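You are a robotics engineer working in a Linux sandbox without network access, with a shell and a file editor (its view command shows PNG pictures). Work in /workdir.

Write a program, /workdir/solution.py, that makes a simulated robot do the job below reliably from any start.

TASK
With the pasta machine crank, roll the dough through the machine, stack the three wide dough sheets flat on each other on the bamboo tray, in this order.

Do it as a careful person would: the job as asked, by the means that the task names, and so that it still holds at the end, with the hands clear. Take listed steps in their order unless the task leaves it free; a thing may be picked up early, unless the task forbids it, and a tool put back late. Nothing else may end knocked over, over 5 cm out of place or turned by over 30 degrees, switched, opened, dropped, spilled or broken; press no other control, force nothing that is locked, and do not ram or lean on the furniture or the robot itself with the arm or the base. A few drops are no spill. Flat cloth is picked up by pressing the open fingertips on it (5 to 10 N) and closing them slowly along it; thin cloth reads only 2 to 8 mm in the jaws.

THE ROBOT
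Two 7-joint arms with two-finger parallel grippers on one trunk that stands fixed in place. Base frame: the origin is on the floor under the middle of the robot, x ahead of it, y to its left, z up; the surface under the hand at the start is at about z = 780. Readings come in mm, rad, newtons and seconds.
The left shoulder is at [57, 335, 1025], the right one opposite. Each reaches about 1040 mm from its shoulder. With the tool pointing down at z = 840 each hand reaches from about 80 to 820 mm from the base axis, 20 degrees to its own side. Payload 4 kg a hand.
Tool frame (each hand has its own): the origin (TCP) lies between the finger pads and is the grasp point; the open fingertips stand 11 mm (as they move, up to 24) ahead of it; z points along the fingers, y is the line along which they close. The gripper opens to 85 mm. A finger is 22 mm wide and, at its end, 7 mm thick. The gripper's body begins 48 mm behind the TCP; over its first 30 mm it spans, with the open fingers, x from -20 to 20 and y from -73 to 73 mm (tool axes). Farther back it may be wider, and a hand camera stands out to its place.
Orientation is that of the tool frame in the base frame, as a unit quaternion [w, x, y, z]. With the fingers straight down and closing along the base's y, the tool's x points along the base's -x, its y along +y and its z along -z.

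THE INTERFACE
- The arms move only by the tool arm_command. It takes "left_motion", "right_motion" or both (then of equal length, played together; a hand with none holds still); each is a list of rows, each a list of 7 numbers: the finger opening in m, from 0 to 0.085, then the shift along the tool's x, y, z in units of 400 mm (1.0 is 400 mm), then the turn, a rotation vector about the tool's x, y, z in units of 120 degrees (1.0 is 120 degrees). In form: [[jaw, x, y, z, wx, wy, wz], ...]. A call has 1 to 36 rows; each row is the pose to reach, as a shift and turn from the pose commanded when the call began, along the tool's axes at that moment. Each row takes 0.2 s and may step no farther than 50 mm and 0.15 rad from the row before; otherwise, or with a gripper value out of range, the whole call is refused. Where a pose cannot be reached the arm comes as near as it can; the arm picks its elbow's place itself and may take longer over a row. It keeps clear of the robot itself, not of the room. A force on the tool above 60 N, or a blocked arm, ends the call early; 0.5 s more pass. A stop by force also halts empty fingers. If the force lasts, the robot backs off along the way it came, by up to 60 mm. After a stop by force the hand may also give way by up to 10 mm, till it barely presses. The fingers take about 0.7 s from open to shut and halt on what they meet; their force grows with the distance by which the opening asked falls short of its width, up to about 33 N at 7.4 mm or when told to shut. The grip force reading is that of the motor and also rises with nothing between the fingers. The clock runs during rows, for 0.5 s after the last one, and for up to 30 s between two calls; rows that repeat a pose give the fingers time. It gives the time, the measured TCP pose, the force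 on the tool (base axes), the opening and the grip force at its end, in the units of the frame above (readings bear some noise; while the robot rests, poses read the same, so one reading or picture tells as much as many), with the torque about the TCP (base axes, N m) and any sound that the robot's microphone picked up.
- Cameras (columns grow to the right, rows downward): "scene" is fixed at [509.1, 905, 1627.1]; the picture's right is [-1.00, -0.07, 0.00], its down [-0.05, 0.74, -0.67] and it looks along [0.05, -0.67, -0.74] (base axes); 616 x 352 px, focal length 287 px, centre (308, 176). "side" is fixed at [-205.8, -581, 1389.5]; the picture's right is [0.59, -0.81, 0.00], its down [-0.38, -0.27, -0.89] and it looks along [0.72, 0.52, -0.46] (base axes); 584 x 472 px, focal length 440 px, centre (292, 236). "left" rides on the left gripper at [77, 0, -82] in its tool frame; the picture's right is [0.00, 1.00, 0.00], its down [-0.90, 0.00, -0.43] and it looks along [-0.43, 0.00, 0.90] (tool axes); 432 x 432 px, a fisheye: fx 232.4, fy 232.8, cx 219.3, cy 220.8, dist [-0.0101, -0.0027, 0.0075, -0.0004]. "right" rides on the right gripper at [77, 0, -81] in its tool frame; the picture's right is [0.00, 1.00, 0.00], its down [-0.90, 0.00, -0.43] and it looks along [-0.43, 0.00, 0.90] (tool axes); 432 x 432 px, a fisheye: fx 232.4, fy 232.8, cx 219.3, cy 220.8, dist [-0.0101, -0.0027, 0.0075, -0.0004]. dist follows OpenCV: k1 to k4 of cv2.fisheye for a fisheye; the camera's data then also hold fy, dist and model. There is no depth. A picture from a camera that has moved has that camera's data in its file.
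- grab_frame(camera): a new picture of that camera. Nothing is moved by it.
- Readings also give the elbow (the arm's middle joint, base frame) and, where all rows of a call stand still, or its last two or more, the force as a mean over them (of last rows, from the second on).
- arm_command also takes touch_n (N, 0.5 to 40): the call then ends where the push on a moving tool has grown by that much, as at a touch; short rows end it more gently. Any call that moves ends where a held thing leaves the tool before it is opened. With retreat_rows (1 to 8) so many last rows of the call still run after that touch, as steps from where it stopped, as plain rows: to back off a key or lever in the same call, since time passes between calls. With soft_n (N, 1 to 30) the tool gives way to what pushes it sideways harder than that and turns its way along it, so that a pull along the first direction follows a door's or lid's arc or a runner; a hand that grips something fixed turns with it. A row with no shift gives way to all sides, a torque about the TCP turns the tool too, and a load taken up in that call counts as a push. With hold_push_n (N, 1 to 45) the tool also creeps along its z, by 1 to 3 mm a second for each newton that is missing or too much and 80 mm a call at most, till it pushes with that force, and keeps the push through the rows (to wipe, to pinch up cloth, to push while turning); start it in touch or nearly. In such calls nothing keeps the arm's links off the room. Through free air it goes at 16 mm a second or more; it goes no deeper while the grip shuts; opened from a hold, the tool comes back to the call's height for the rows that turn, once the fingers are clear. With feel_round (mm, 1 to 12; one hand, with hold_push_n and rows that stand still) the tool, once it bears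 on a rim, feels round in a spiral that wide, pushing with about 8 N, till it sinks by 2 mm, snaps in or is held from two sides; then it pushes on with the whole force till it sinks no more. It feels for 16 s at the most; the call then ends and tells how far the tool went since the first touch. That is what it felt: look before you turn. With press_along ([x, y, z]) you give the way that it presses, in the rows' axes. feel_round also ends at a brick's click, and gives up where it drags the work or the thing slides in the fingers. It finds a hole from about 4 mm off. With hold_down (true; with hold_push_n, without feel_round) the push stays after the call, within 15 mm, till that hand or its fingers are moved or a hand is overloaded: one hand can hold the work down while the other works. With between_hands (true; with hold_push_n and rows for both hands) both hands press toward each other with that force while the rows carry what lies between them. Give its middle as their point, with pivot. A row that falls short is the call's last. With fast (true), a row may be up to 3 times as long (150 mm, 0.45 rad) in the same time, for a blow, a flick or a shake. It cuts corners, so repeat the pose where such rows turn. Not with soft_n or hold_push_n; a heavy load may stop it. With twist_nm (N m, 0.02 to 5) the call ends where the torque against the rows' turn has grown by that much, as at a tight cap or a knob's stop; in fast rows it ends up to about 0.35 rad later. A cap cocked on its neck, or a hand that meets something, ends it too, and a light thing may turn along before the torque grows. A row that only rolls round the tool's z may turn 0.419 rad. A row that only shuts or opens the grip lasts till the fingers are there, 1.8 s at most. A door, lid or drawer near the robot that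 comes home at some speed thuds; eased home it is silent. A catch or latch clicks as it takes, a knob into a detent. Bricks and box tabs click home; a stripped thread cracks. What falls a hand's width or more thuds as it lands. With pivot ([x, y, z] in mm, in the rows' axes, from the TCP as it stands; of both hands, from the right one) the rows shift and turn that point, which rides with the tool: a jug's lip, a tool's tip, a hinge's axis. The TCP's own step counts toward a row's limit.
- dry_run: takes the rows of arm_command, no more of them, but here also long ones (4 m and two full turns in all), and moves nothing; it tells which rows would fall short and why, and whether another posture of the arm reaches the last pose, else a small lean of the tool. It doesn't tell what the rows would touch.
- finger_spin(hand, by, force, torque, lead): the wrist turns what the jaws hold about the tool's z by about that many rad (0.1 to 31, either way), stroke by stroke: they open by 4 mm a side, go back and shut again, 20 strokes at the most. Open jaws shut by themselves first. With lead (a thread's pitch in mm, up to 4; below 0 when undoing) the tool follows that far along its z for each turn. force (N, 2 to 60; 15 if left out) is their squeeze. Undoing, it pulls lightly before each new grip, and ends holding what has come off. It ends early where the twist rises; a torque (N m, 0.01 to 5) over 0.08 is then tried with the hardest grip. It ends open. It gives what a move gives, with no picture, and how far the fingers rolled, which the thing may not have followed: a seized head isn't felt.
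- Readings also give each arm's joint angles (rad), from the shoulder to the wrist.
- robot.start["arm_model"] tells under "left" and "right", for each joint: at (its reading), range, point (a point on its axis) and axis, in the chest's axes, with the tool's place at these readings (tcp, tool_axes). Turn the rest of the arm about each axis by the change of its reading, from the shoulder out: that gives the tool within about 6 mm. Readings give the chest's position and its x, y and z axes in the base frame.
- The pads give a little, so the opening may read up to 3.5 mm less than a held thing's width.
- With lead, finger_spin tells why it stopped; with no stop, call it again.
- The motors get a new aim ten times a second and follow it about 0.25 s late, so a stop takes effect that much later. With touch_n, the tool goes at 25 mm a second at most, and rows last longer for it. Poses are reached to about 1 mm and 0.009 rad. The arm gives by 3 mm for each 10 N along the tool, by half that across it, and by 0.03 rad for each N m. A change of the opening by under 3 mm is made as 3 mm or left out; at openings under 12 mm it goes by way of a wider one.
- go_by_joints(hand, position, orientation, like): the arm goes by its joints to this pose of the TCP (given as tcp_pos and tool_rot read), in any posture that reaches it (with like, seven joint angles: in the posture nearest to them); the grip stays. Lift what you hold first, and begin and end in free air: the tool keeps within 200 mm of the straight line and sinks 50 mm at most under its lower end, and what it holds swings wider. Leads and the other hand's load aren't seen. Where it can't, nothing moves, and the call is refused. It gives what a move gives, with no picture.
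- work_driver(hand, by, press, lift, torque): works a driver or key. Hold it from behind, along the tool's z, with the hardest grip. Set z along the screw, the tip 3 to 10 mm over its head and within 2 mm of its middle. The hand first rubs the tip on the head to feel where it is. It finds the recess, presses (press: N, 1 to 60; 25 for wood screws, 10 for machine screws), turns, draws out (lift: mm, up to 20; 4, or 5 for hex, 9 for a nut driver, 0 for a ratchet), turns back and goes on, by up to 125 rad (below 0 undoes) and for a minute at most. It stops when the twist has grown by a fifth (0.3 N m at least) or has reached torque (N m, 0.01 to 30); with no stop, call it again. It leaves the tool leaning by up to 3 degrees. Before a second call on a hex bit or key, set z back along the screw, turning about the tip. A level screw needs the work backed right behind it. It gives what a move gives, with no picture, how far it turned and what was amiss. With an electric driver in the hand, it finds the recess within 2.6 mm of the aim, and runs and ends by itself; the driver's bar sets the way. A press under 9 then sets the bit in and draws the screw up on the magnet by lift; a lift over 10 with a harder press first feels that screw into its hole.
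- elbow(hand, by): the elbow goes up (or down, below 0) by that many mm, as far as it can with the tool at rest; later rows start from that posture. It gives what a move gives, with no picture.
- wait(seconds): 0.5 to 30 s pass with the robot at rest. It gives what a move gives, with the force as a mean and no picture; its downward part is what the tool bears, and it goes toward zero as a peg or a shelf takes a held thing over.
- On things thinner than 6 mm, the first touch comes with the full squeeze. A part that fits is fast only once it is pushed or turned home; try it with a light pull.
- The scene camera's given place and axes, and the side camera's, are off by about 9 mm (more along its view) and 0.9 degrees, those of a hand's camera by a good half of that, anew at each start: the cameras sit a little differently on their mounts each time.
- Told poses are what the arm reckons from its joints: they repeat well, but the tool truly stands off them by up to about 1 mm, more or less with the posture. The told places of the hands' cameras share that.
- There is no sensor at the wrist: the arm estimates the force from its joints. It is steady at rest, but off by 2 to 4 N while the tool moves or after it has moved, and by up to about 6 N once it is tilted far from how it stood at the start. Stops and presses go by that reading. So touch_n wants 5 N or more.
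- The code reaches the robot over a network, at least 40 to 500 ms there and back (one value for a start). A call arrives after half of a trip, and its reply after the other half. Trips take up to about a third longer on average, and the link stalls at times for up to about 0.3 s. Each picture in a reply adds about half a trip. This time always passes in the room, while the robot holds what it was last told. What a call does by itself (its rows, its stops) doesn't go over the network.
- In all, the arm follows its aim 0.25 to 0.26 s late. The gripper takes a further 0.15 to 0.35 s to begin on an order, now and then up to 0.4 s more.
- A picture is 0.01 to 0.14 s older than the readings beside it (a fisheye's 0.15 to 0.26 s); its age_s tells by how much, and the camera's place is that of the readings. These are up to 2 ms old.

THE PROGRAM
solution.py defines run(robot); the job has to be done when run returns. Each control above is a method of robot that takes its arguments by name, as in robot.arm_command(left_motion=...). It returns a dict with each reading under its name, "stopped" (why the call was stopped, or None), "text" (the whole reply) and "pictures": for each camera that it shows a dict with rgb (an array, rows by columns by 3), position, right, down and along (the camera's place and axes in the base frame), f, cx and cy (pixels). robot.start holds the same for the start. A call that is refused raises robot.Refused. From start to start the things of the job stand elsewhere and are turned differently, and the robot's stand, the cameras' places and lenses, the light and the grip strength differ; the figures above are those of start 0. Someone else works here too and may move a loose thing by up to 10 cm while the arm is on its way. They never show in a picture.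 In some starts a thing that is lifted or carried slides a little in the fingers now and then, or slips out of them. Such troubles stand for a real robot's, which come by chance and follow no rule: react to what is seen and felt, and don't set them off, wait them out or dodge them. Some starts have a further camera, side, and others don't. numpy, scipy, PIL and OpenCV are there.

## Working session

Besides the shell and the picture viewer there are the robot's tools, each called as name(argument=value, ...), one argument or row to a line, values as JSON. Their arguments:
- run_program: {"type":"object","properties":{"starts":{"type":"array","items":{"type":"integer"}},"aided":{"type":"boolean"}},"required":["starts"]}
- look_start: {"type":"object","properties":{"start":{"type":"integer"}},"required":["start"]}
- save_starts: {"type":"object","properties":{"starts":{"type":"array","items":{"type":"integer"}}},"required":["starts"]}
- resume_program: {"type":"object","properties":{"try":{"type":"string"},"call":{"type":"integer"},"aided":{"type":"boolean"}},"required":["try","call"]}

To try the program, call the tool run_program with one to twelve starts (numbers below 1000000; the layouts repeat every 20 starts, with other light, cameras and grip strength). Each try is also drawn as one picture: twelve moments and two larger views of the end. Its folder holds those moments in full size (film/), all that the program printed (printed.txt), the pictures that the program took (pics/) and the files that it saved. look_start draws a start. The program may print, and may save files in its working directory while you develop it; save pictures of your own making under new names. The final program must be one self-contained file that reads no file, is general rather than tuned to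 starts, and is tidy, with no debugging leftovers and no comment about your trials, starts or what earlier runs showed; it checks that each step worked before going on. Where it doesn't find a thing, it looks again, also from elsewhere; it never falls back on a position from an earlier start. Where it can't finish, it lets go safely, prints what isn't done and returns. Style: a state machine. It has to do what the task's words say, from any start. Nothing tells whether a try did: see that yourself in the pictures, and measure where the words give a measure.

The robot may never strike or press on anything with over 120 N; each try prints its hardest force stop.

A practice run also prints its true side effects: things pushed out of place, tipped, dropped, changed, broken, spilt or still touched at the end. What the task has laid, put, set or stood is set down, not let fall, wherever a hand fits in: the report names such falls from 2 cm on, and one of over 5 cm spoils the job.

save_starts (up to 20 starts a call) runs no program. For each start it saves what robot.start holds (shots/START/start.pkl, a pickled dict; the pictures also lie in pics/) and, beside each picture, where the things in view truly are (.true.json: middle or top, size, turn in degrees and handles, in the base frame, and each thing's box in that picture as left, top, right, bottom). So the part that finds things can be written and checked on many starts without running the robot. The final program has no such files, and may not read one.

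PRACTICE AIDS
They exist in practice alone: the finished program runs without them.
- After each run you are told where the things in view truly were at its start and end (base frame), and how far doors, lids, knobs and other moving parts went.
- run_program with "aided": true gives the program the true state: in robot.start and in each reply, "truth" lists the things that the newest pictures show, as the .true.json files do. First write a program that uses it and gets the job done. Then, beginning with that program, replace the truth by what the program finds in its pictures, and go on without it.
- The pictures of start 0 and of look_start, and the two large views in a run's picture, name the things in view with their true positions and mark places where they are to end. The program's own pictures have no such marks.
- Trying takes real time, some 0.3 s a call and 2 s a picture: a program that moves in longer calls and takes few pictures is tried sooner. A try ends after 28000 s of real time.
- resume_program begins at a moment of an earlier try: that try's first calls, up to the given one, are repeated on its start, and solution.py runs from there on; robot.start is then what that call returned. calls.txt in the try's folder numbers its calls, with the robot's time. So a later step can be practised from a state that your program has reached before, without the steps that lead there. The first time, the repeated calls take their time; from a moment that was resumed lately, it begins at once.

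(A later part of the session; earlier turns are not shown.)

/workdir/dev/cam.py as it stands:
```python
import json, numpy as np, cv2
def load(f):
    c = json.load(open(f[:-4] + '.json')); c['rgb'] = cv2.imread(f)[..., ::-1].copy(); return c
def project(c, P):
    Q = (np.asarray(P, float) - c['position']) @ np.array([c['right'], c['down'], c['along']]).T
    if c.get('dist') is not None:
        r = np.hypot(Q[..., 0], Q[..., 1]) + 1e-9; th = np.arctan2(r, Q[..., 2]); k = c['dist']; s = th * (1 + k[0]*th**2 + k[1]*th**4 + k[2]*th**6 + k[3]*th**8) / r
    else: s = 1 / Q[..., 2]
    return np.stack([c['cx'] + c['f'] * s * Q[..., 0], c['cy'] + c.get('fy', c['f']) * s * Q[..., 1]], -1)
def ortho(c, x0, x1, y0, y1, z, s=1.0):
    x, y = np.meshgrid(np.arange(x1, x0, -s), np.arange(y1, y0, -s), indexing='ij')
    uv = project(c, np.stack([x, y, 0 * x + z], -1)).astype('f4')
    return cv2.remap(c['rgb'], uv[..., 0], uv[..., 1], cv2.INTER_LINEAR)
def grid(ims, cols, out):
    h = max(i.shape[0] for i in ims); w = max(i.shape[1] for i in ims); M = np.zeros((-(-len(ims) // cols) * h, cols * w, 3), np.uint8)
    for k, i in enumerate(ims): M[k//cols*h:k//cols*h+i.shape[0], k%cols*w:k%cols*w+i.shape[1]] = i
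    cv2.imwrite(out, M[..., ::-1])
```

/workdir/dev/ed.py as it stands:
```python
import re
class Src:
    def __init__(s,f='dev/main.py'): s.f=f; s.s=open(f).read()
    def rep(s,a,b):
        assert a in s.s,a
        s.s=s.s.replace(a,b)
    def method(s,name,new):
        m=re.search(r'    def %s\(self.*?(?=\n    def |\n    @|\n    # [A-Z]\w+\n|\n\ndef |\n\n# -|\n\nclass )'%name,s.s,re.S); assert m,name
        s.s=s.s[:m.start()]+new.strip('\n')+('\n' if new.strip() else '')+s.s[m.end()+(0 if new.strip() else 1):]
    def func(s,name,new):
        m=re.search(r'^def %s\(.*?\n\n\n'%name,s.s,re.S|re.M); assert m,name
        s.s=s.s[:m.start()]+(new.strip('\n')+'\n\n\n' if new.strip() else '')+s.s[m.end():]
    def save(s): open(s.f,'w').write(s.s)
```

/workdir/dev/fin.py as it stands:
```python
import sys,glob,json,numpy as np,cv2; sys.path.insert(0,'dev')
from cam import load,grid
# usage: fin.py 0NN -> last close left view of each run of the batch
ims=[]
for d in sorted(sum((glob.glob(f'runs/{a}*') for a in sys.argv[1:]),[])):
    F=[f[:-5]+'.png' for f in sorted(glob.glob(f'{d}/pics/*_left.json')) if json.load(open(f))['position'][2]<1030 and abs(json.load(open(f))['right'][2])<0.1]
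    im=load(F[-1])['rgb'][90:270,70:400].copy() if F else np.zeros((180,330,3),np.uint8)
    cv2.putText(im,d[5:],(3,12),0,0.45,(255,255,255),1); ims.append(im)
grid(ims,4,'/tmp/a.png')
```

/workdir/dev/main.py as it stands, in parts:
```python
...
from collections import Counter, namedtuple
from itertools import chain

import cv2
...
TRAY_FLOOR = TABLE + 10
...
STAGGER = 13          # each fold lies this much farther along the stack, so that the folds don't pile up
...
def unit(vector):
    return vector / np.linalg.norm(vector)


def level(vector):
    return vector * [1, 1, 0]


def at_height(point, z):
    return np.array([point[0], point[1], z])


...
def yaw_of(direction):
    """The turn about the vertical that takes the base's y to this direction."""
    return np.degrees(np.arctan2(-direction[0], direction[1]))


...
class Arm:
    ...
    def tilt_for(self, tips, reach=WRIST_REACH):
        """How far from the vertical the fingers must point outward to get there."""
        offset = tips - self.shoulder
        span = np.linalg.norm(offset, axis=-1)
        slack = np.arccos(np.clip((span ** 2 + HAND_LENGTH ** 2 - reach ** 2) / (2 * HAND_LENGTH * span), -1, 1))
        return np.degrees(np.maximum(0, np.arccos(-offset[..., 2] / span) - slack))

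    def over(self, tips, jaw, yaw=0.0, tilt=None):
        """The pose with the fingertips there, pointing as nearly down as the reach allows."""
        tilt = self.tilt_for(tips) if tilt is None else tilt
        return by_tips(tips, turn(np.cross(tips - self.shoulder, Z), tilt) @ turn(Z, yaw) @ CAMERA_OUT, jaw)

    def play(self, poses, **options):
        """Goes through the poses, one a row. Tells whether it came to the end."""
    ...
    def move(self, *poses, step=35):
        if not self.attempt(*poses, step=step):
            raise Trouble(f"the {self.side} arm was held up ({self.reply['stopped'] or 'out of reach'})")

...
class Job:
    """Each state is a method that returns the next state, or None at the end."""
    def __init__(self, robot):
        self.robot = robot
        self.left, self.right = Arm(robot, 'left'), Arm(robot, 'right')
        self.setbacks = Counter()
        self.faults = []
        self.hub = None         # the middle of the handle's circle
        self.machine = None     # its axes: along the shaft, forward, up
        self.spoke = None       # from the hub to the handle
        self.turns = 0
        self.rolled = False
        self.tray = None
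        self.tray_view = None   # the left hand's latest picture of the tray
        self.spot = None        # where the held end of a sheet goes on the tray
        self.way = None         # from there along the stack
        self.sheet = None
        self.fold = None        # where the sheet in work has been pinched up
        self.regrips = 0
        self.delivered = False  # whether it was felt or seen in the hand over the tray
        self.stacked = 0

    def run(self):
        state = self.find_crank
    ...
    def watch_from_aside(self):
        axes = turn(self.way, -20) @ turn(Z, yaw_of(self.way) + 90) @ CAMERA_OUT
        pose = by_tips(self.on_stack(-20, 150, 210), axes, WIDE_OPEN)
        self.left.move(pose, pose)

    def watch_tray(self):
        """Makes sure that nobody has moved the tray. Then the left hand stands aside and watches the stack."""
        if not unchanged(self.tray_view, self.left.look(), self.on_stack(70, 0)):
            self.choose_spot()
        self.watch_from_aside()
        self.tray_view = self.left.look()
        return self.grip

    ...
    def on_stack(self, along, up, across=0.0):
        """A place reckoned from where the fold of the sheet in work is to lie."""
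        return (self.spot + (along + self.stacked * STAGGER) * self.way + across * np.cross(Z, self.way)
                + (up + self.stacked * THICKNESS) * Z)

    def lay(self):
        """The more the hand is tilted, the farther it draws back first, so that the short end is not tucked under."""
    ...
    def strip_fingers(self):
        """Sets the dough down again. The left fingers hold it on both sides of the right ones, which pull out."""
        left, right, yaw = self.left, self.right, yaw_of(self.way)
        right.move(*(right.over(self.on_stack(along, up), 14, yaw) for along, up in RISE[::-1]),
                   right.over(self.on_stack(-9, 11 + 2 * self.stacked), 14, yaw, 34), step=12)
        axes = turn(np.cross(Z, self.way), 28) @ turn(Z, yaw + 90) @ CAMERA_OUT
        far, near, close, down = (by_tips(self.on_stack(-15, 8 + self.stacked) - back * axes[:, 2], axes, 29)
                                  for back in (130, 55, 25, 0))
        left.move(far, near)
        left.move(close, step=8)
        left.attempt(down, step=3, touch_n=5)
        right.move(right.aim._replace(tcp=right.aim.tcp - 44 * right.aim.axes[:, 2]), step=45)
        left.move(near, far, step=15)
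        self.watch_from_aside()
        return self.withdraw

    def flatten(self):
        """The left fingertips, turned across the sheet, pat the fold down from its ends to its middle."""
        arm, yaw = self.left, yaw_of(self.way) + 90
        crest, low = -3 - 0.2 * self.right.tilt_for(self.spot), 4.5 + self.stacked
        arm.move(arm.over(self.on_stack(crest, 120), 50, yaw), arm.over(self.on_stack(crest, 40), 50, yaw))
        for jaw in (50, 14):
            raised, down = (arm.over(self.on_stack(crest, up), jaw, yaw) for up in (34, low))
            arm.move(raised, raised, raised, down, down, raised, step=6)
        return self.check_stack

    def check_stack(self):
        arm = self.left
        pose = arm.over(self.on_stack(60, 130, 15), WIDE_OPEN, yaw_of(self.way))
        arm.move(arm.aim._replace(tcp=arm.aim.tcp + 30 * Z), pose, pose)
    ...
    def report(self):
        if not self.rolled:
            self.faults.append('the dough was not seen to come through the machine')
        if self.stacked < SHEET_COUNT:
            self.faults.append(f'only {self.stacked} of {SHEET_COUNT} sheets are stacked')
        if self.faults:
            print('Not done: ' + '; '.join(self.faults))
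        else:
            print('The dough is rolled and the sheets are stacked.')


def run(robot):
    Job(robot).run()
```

View /tmp/a.png

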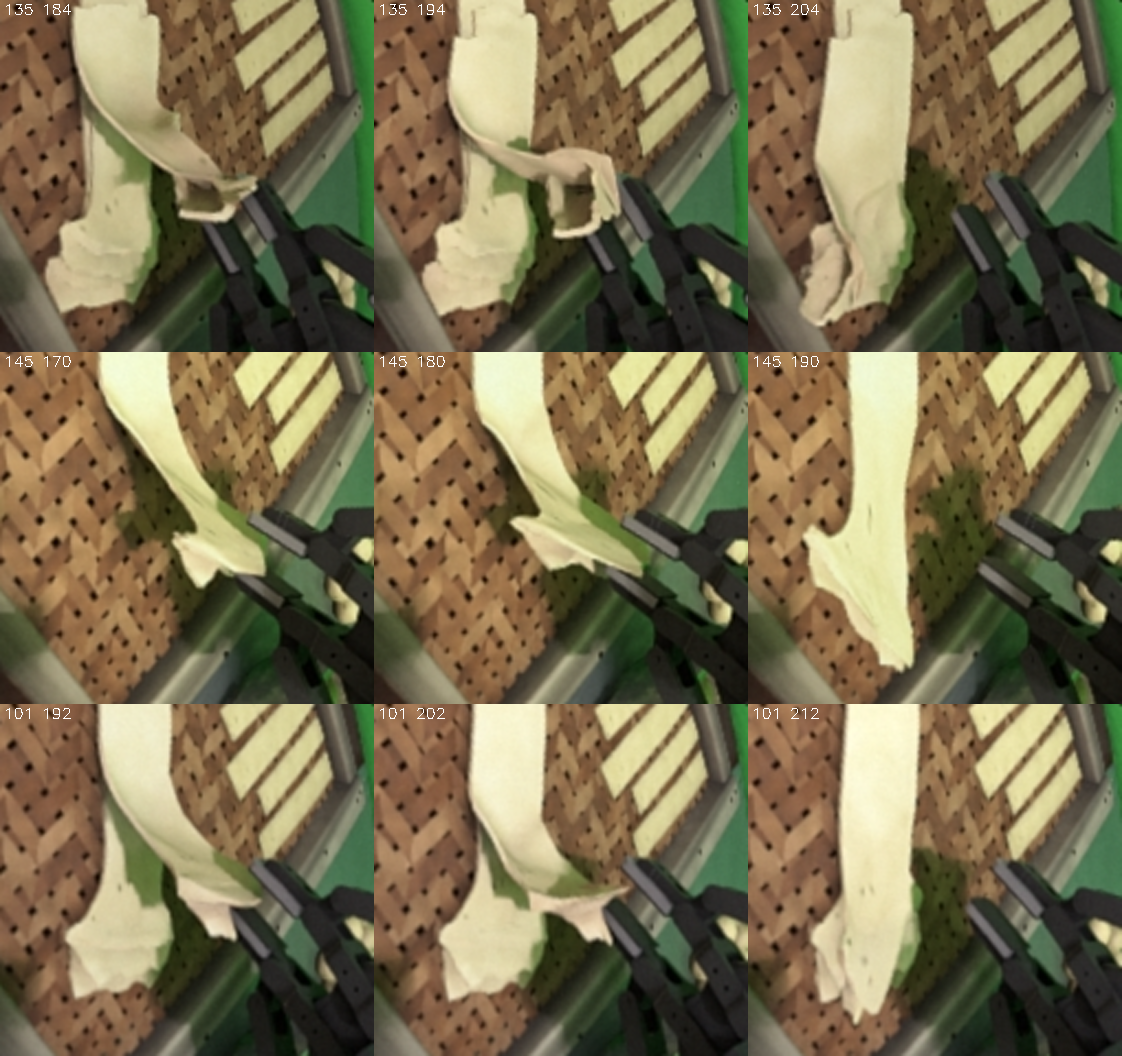

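```bash
cd /workdir && cat dev/res.py; grep -o "#[0-9]*" runs/037_start101/printed.txt | tr '\n' ' '; cat > dev/res2.py <<'EOF'

# ---- dev: resume just after lay()
def resumed(robot, stacked, view):
    import json
    j = Job(robot); j.stacked = stacked; j.rolled = True; j.delivered = True
    j.way = unit(level(j.left.aim.axes[:, 0])); j.spot = np.zeros(3)
    j.spot = at_height(j.left.tips - j.on_stack(-20, 150, 210), TRAY_FLOOR)
    j.fold = np.array([760, -300, 780.]); j.right.aim = j.right.aim._replace(jaw=20)
    c = json.load(open(view + '.json')); c['rgb'] = cv2.imread(view + '.png')[..., ::-1].copy()
    j.tray_view = {k: (np.array(v) if isinstance(v, list) else v) for k, v in c.items()}
    return j
def run(robot):
    t = robot.start['time']
    stacked, view = ((2, '041_start135/pics/174_left') if abs(t - 349.1) < 1 else (0, '041_start145/pics/159_left') if abs(t - 303.4) < 1 else (2, VIEW101))
    j = resumed(robot, stacked, '/workdir/runs/' + view)
    state = FIRST(j)
    while state and state.__name__ not in ('find_sheet', 'stand_clear'):
        print(state.__name__, end=' '); state = state()
    T = j.left.robot.grab_frame(camera='left').get('truth'); T = T if isinstance(T, list) else T['things']
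    s = max((k for k in T if k['name'] == 'dough sheet' and k['centre'][1] > 100), key=lambda k: k['centre'][2])
    print('top', s['top_z'] - 790, ((np.array(s['corners']) - j.spot) @ np.array([j.way, np.cross(Z, j.way)]).T).astype(int).tolist(), j.faults)
    raise SystemExit('probe only')
EOF
ls runs/037_start101/pics/*_left.png | tail -6 | xargs -n1 basename | tr '\n' ' '
python3 - <<'EOF'
import sys,glob; sys.path.insert(0,'dev')
s=open('dev/main.py').read()
s=s.replace("right.move(right.aim._replace(tcp=right.aim.tcp - 44 * right.aim.axes[:, 2]), step=45)","right.play([right.aim._replace(tcp=right.aim.tcp - 70 * right.aim.axes[:, 2])], fast=True)")
v=sorted(glob.glob('runs/037_start101/pics/*_left.png'))[-5][5:-4]
open('solution.py','w').write(s+open('dev/res2.py').read()+f"VIEW101={v!r}\nFIRST=lambda j: j.withdraw\n")
EOF
```

```text
def resumed(robot, stacked, jaw):
    global Kinematics
    if 'arm_model' not in robot.start:
        import pickle; K = Kinematics; S = pickle.load(open('/workdir/shots/0/start.pkl', 'rb')); Kinematics = lambda start, side: K(S, side)
    j = Job(robot); j.stacked = stacked; j.rolled = True
    j.spot = at_height(j.left.tips - [-70, 250, 190], TRAY_FLOOR); j.way = unit(level(j.spot - j.right.shoulder))
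    j.right.aim = j.right.aim._replace(jaw=jaw); j.fold = np.array([804, -270, 780.]); j.tray_view = j.left.look()
    return j
def top(robot, j):
    s = max([k for k in robot.things('dough sheet') if k['centre'][1] > 100], key=lambda k: k['centre'][2])
    return f"top{s['top_z']-790:.0f} {np.sort((np.array(s['corners']) - j.spot) @ j.way).astype(int)}"
def run(robot):
    try: run_(Spy(robot))
    except Exception: print(traceback.format_exc()[-600:])
    print(' ' * 2500)
#97 #130 #157 180_left.png 182_left.png 192_left.png 202_left.png 212_left.png 219_left.png 
```

resume_program(
  try="041_start135",
  call=149,
  aided=true,
)

```text
start 135: the program crashed; ended at 415 s after 27 calls; force stops 0; side effects: none; picture: runs/042_start135/film.png
truly, at the start (base frame, mm): pasta machine crank middle [503.0, -495.0, 871.0], turned to -0.0 degrees (shut 0.0, open 360.0); flattened dough piece middle [532.0, -547.0, 901.0]; dough sheet middle [804.0, -276.0, 782.0]; dough sheet middle [740.0, -285.0, 782.0]; dough sheet middle [676.0, -285.0, 782.0]; bamboo tray middle [723.0, 479.0, 796.0], turned -90.0 degrees; dough lump middle [616.0, 74.0, 827.0]; floury dough bowl middle [608.0, 58.0, 827.0], turned -90.0 degrees; purple spatula middle [522.0, -296.0, 784.0], turned -151.0 degrees; plain roller middle [566.0, -548.0, 880.0], turned to -0.0 degrees (shut 0.0, open 360.0)
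truly, at the end (base frame, mm): pasta machine crank middle [503.0, -495.0, 872.0], turned to 720.8 degrees (shut 0.0, open 360.0); flattened dough piece middle [541.0, -461.0, 789.0]; dough sheet middle [576.0, 416.0, 801.0]; dough sheet middle [597.0, 422.0, 795.0]; dough sheet middle [595.0, 426.0, 792.0]; bamboo tray middle [723.0, 479.0, 796.0], turned -90.0 degrees; purple spatula middle [522.0, -296.0, 784.0], turned -151.0 degrees; thickness dial middle [668.0, -536.0, 880.0], turned to 45.0 degrees (shut 0.0, open 270.0); rested dough strip middle [845.0, 415.0, 791.0], its own corners [[756.0, 429.0, 790.0], [757.0, 398.0, 791.0], [934.0, 401.0, 791.0], [933.0, 432.0, 791.0]], 100% lying open; rested dough strip middle [856.0, 453.0, 791.0], its own corners [[777.0, 468.0, 790.0], [777.0, 441.0, 791.0], [935.0, 438.0, 791.0], [935.0, 464.0, 791.0]], 100% lying open; plain roller middle [566.0, -548.0, 880.0], turned to 720.8 degrees (shut 0.0, open 360.0); pepper packet middle [813.0, -526.0, 820.0]; baking powder lid middle [750.0, -585.0, 884.0], turned 100.0 degrees; rested dough strip middle [860.0, 377.0, 791.0], its own corners [[786.0, 390.0, 790.0], [786.0, 365.0, 790.0], [935.0, 363.0, 790.0], [934.0, 389.0, 790.0]], 100% lying open; rested dough strip middle [849.0, 339.0, 791.0], its own corners [[767.0, 357.0, 791.0], [766.0, 328.0, 791.0], [932.0, 321.0, 790.0], [932.0, 350.0, 791.0]], 100% lying open; baking powder tub middle [750.0, -585.0, 835.0], turned 100.0 degrees
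truly, parts that move: pasta machine crank turns from 0 (shut) to 360 (open) degrees: -0 at the start, -0 to 720.8 on the way, 720.8 at the end; plain roller turns from 0 (shut) to 360 (open) degrees: -0 at the start, -0 to 720.8 on the way, 720.8 at the end; right wide noodle roller turns from 0 (shut) to 360 (open) degrees: 0 at the start, 0 to 0 on the way, 0 at the end; left fine noodle roller turns from 0 (shut) to 360 (open) degrees: 0 at the start, 0 to 0 on the way, 0 at the end; right fine noodle roller turns from 0 (shut) to 360 (open) degrees: 0 at the start, 0 to 0 on the way, 0 at the end; thickness dial turns from 0 (shut) to 270 (open) degrees: 45 at the start, 44.9 to 45 on the way, 45 at the end
withdraw strip_fingers withdraw strip_fingers withdraw flatten check_stack top 35.0 [[128, -19], [121, 32], [-24, 47], [-13, -8]] []
probe only
```

resume_program(
  try="041_start145",
  call=133,
  aided=true,
)

```text
start 145: the program crashed; ended at 375 s after 27 calls; force stops 0; side effects: none; picture: runs/043_start145/film.png
truly, at the start (base frame, mm): pasta machine crank middle [503.0, -595.0, 871.0], turned to -0.0 degrees (shut 0.0, open 360.0); flattened dough piece middle [532.0, -647.0, 901.0]; dough sheet middle [804.0, -376.0, 782.0]; dough sheet middle [740.0, -385.0, 782.0]; dough sheet middle [676.0, -385.0, 782.0]; bamboo tray middle [678.0, 338.0, 796.0], turned -87.0 degrees; purple spatula middle [522.0, -396.0, 784.0], turned -151.0 degrees; dough lump middle [616.0, -26.0, 827.0]; floury dough bowl middle [608.0, -42.0, 827.0], turned -90.0 degrees; plain roller middle [566.0, -648.0, 880.0], turned to -0.0 degrees (shut 0.0, open 360.0); thickness dial middle [668.0, -636.0, 880.0], turned to 45.0 degrees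 (shut 0.0, open 270.0); left wide noodle roller middle [563.0, -699.0, 887.0], turned to 0.0 degrees (shut 0.0, open 360.0); right wide noodle roller middle [562.0, -716.0, 887.0], turned to 0.0 degrees (shut 0.0, open 360.0); left fine noodle roller middle [561.0, -735.0, 887.0], turned to 0.0 degrees (shut 0.0, open 360.0); right fine noodle roller middle [560.0, -752.0, 887.0], turned to 0.0 degrees (shut 0.0, open 360.0)
truly, at the end (base frame, mm): pasta machine crank middle [503.0, -595.0, 871.0], turned to 720.5 degrees (shut 0.0, open 360.0); flattened dough piece middle [541.0, -561.0, 789.0]; dough sheet middle [804.0, -376.0, 782.0]; dough sheet middle [740.0, -385.0, 782.0]; dough sheet middle [589.0, 293.0, 792.0]; bamboo tray middle [678.0, 338.0, 796.0], turned -87.0 degrees; dough ball middle [864.0, -193.0, 795.0]; purple spatula middle [522.0, -396.0, 784.0], turned -151.0 degrees; rested dough strip middle [804.0, 280.0, 791.0], its own corners [[714.0, 290.0, 790.0], [717.0, 259.0, 791.0], [893.0, 271.0, 791.0], [890.0, 302.0, 791.0]], 100% lying open; rested dough strip middle [812.0, 318.0, 791.0], its own corners [[733.0, 330.0, 790.0], [734.0, 303.0, 791.0], [892.0, 308.0, 791.0], [891.0, 335.0, 791.0]], 100% lying open; rested dough strip middle [821.0, 243.0, 791.0], its own corners [[745.0, 252.0, 790.0], [747.0, 227.0, 790.0], [896.0, 234.0, 790.0], [894.0, 259.0, 790.0]], 100% lying open; dough ball middle [862.0, -139.0, 795.0]; rested dough strip middle [812.0, 204.0, 791.0], its own corners [[728.0, 218.0, 791.0], [729.0, 189.0, 791.0], [895.0, 191.0, 790.0], [894.0, 220.0, 791.0]], 100% lying open; dough ball middle [910.0, -185.0, 795.0]; floury dough bowl middle [608.0, -42.0, 827.0], turned -90.0 degrees; dough ball middle [909.0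, -137.0, 796.0]
truly, parts that move: pasta machine crank turns from 0 (shut) to 360 (open) degrees: -0 at the start, -0 to 720.5 on the way, 720.5 at the end; plain roller turns from 0 (shut) to 360 (open) degrees: -0 at the start, -0 to 720.5 on the way, 720.5 at the end; thickness dial turns from 0 (shut) to 270 (open) degrees: 45 at the start, 44.9 to 45 on the way, 45 at the end; left wide noodle roller turns from 0 (shut) to 360 (open) degrees: 0 at the start, 0 to 0 on the way, 0 at the end; right wide noodle roller turns from 0 (shut) to 360 (open) degrees: 0 at the start, 0 to 0 on the way, 0 at the end; left fine noodle roller turns from 0 (shut) to 360 (open) degrees: 0 at the start, 0 to 0 on the way, 0 at the end; right fine noodle roller turns from 0 (shut) to 360 (open) degrees: 0 at the start, 0 to 0 on the way, 0 at the end
withdraw strip_fingers withdraw strip_fingers withdraw flatten check_stack top 15.0 [[179, -14], [168, 39], [-16, 39], [-23, -48]] []
probe only
```

```bash
cd /workdir && python3 - <<'EOF'
import sys,glob; sys.path.insert(0,'dev')
from cam import *
ims=[]
for d in ('042_start135','043_start145'):
    F=sorted(glob.glob(f'runs/{d}/pics/*_left.png'))[-5:-1]
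    for i,f in enumerate(F):
        c=load(f); im=c['rgb'][70:230,262:432] if i<3 else c['rgb'][100:260,190:360]
        im=cv2.resize(im,None,fx=1.8,fy=1.8,interpolation=cv2.INTER_CUBIC); cv2.putText(im,f'{d[-3:]} {f[-12:-9]}',(3,14),0,0.5,(255,255,255),1); ims.append(im)
grid(ims,4,'/tmp/a.png')
EOF
cp dev/main.py solution.py
```

```text
(no output)
```

View /tmp/a.png

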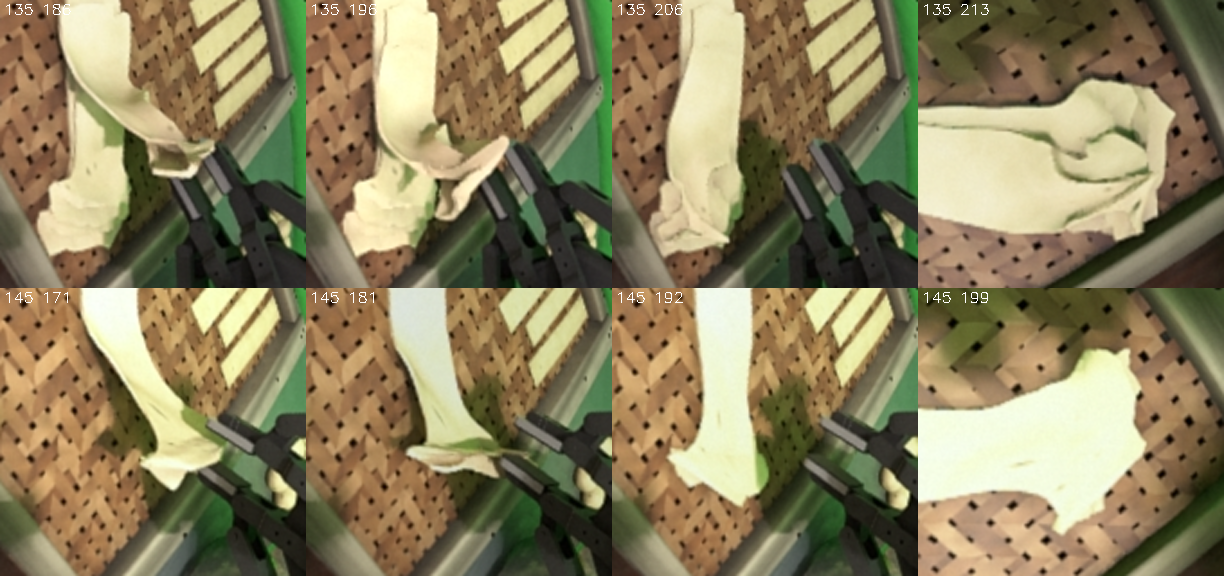

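```bash
cd /workdir && python3 - <<'EOF'
import sys,glob; sys.path.insert(0,'dev')
from ed import Src
s=Src()
s.method('flatten','''
    def flatten(self):
        """The left fingertips, turned across the sheet, pat the fold down from its ends to its middle.
        A sheet that had to be stripped off the fingers is patted all the way to its end."""
        arm, yaw = self.left, yaw_of(self.way) + 90
        crest, low = -3 - 0.2 * self.right.tilt_for(self.spot), 4.5 + self.stacked
        places = np.linspace(crest, -22 - self.stacked * STAGGER, 3) if self.stacked in self.stripped else [crest]
        arm.move(arm.over(self.on_stack(crest, 120), 50, yaw), arm.over(self.on_stack(crest, 40), 50, yaw))
        for jaw, along in product((50, 14), places):
            raised, down = (arm.over(self.on_stack(along, up), jaw, yaw) for up in (34, low))
            arm.move(raised, raised, raised, down, down, raised, step=6)
        return self.check_stack
''')
s.rep("from itertools import chain\n","from itertools import chain, product\n")
s.rep("        self.stacked = 0\n","        self.stacked = 0\n        self.stripped = set()   # the layers that clung to the fingers\n")
s.rep('''        self.watch_from_aside()
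        return self.withdraw
''','''        self.stripped.add(self.stacked)
        self.watch_from_aside()
        return self.withdraw
''')
s.rep('''            print('The dough is rolled and the sheets are stacked.')
''','''            print('The dough is rolled and the sheets are stacked.')
        for layer in sorted(self.stripped):
            print(f'Sheet {layer + 1} clung to the fingers; its held end may be creased.')
''')
s.save()
open('solution.py','w').write(s.s+open('dev/res2.py').read()+"VIEW101=''\nFIRST=lambda j: j.withdraw\n")
EOF
python3 dev/lint.py dev/main.py
```

```text
unused def run
```

resume_program(
  try="041_start135",
  call=149,
  aided=true,
)

```text
start 135: the program crashed; ended at 411 s after 22 calls; force stops 0; side effects: none; picture: runs/044_start135/film.png
truly, at the start (base frame, mm): pasta machine crank middle [503.0, -495.0, 871.0], turned to -0.0 degrees (shut 0.0, open 360.0); flattened dough piece middle [532.0, -547.0, 901.0]; dough sheet middle [804.0, -276.0, 782.0]; dough sheet middle [740.0, -285.0, 782.0]; dough sheet middle [676.0, -285.0, 782.0]; bamboo tray middle [723.0, 479.0, 796.0], turned -90.0 degrees; dough lump middle [616.0, 74.0, 827.0]; floury dough bowl middle [608.0, 58.0, 827.0], turned -90.0 degrees; purple spatula middle [522.0, -296.0, 784.0], turned -151.0 degrees; plain roller middle [566.0, -548.0, 880.0], turned to -0.0 degrees (shut 0.0, open 360.0)
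truly, at the end (base frame, mm): pasta machine crank middle [503.0, -495.0, 872.0], turned to 720.8 degrees (shut 0.0, open 360.0); flattened dough piece middle [541.0, -461.0, 789.0]; dough sheet middle [586.0, 409.0, 800.0]; dough sheet middle [598.0, 422.0, 795.0]; dough sheet middle [595.0, 425.0, 792.0]; bamboo tray middle [723.0, 479.0, 796.0], turned -90.0 degrees; purple spatula middle [522.0, -296.0, 784.0], turned -151.0 degrees; thickness dial middle [668.0, -536.0, 880.0], turned to 45.0 degrees (shut 0.0, open 270.0); rested dough strip middle [845.0, 415.0, 791.0], its own corners [[756.0, 429.0, 790.0], [757.0, 398.0, 791.0], [934.0, 401.0, 791.0], [933.0, 432.0, 791.0]], 100% lying open; rested dough strip middle [856.0, 453.0, 791.0], its own corners [[777.0, 468.0, 790.0], [777.0, 441.0, 791.0], [935.0, 438.0, 791.0], [935.0, 464.0, 791.0]], 100% lying open; plain roller middle [566.0, -548.0, 880.0], turned to 720.8 degrees (shut 0.0, open 360.0); pepper packet middle [813.0, -526.0, 820.0]; baking powder lid middle [750.0, -585.0, 884.0], turned 100.0 degrees; rested dough strip middle [860.0, 377.0, 791.0], its own corners [[786.0, 390.0, 790.0], [786.0, 365.0, 790.0], [935.0, 363.0, 790.0], [934.0, 389.0, 790.0]], 100% lying open; rested dough strip middle [849.0, 339.0, 791.0], its own corners [[767.0, 357.0, 791.0], [766.0, 328.0, 791.0], [932.0, 321.0, 790.0], [932.0, 350.0, 791.0]], 100% lying open; dough ball middle [864.0, -93.0, 795.0]
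truly, parts that move: pasta machine crank turns from 0 (shut) to 360 (open) degrees: -0 at the start, -0 to 720.8 on the way, 720.8 at the end; plain roller turns from 0 (shut) to 360 (open) degrees: -0 at the start, -0 to 720.8 on the way, 720.8 at the end; thickness dial turns from 0 (shut) to 270 (open) degrees: 45 at the start, 45 to 45 on the way, 45 at the end; right wide noodle roller turns from 0 (shut) to 360 (open) degrees: 0 at the start, 0 to 0 on the way, 0 at the end
withdraw strip_fingers withdraw flatten check_stack top 20.0 [[141, -2], [118, 44], [-40, 25], [-12, -38]] []
probe only
```

```bash
cd /workdir && cp dev/main.py solution.py && python3 dev/fin.py 044 && python3 -c "
import cv2; a=cv2.imread('/tmp/a.png')[:, :330]; cv2.imwrite('/tmp/a.png', cv2.resize(a,None,fx=2,fy=2,interpolation=cv2.INTER_CUBIC))"
```

```text
(no output)
```

View /tmp/a.png

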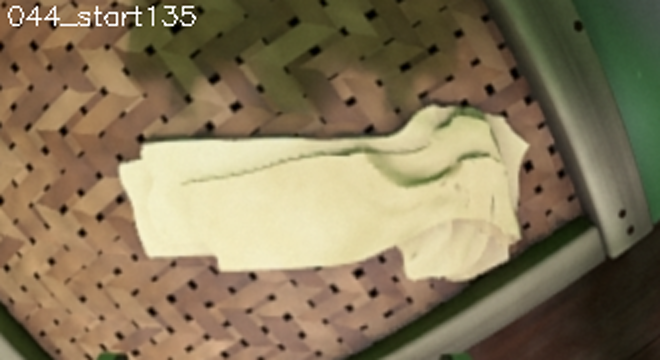

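```bash
cd /workdir && cp dev/main.py dev/main_v3.py && cp dev/main.py solution.py && python3 -c "import solution" && grep -nE "open\(|imread|truth|pickle|json" solution.py; wc -l solution.py
```

```text
915 solution.py
```

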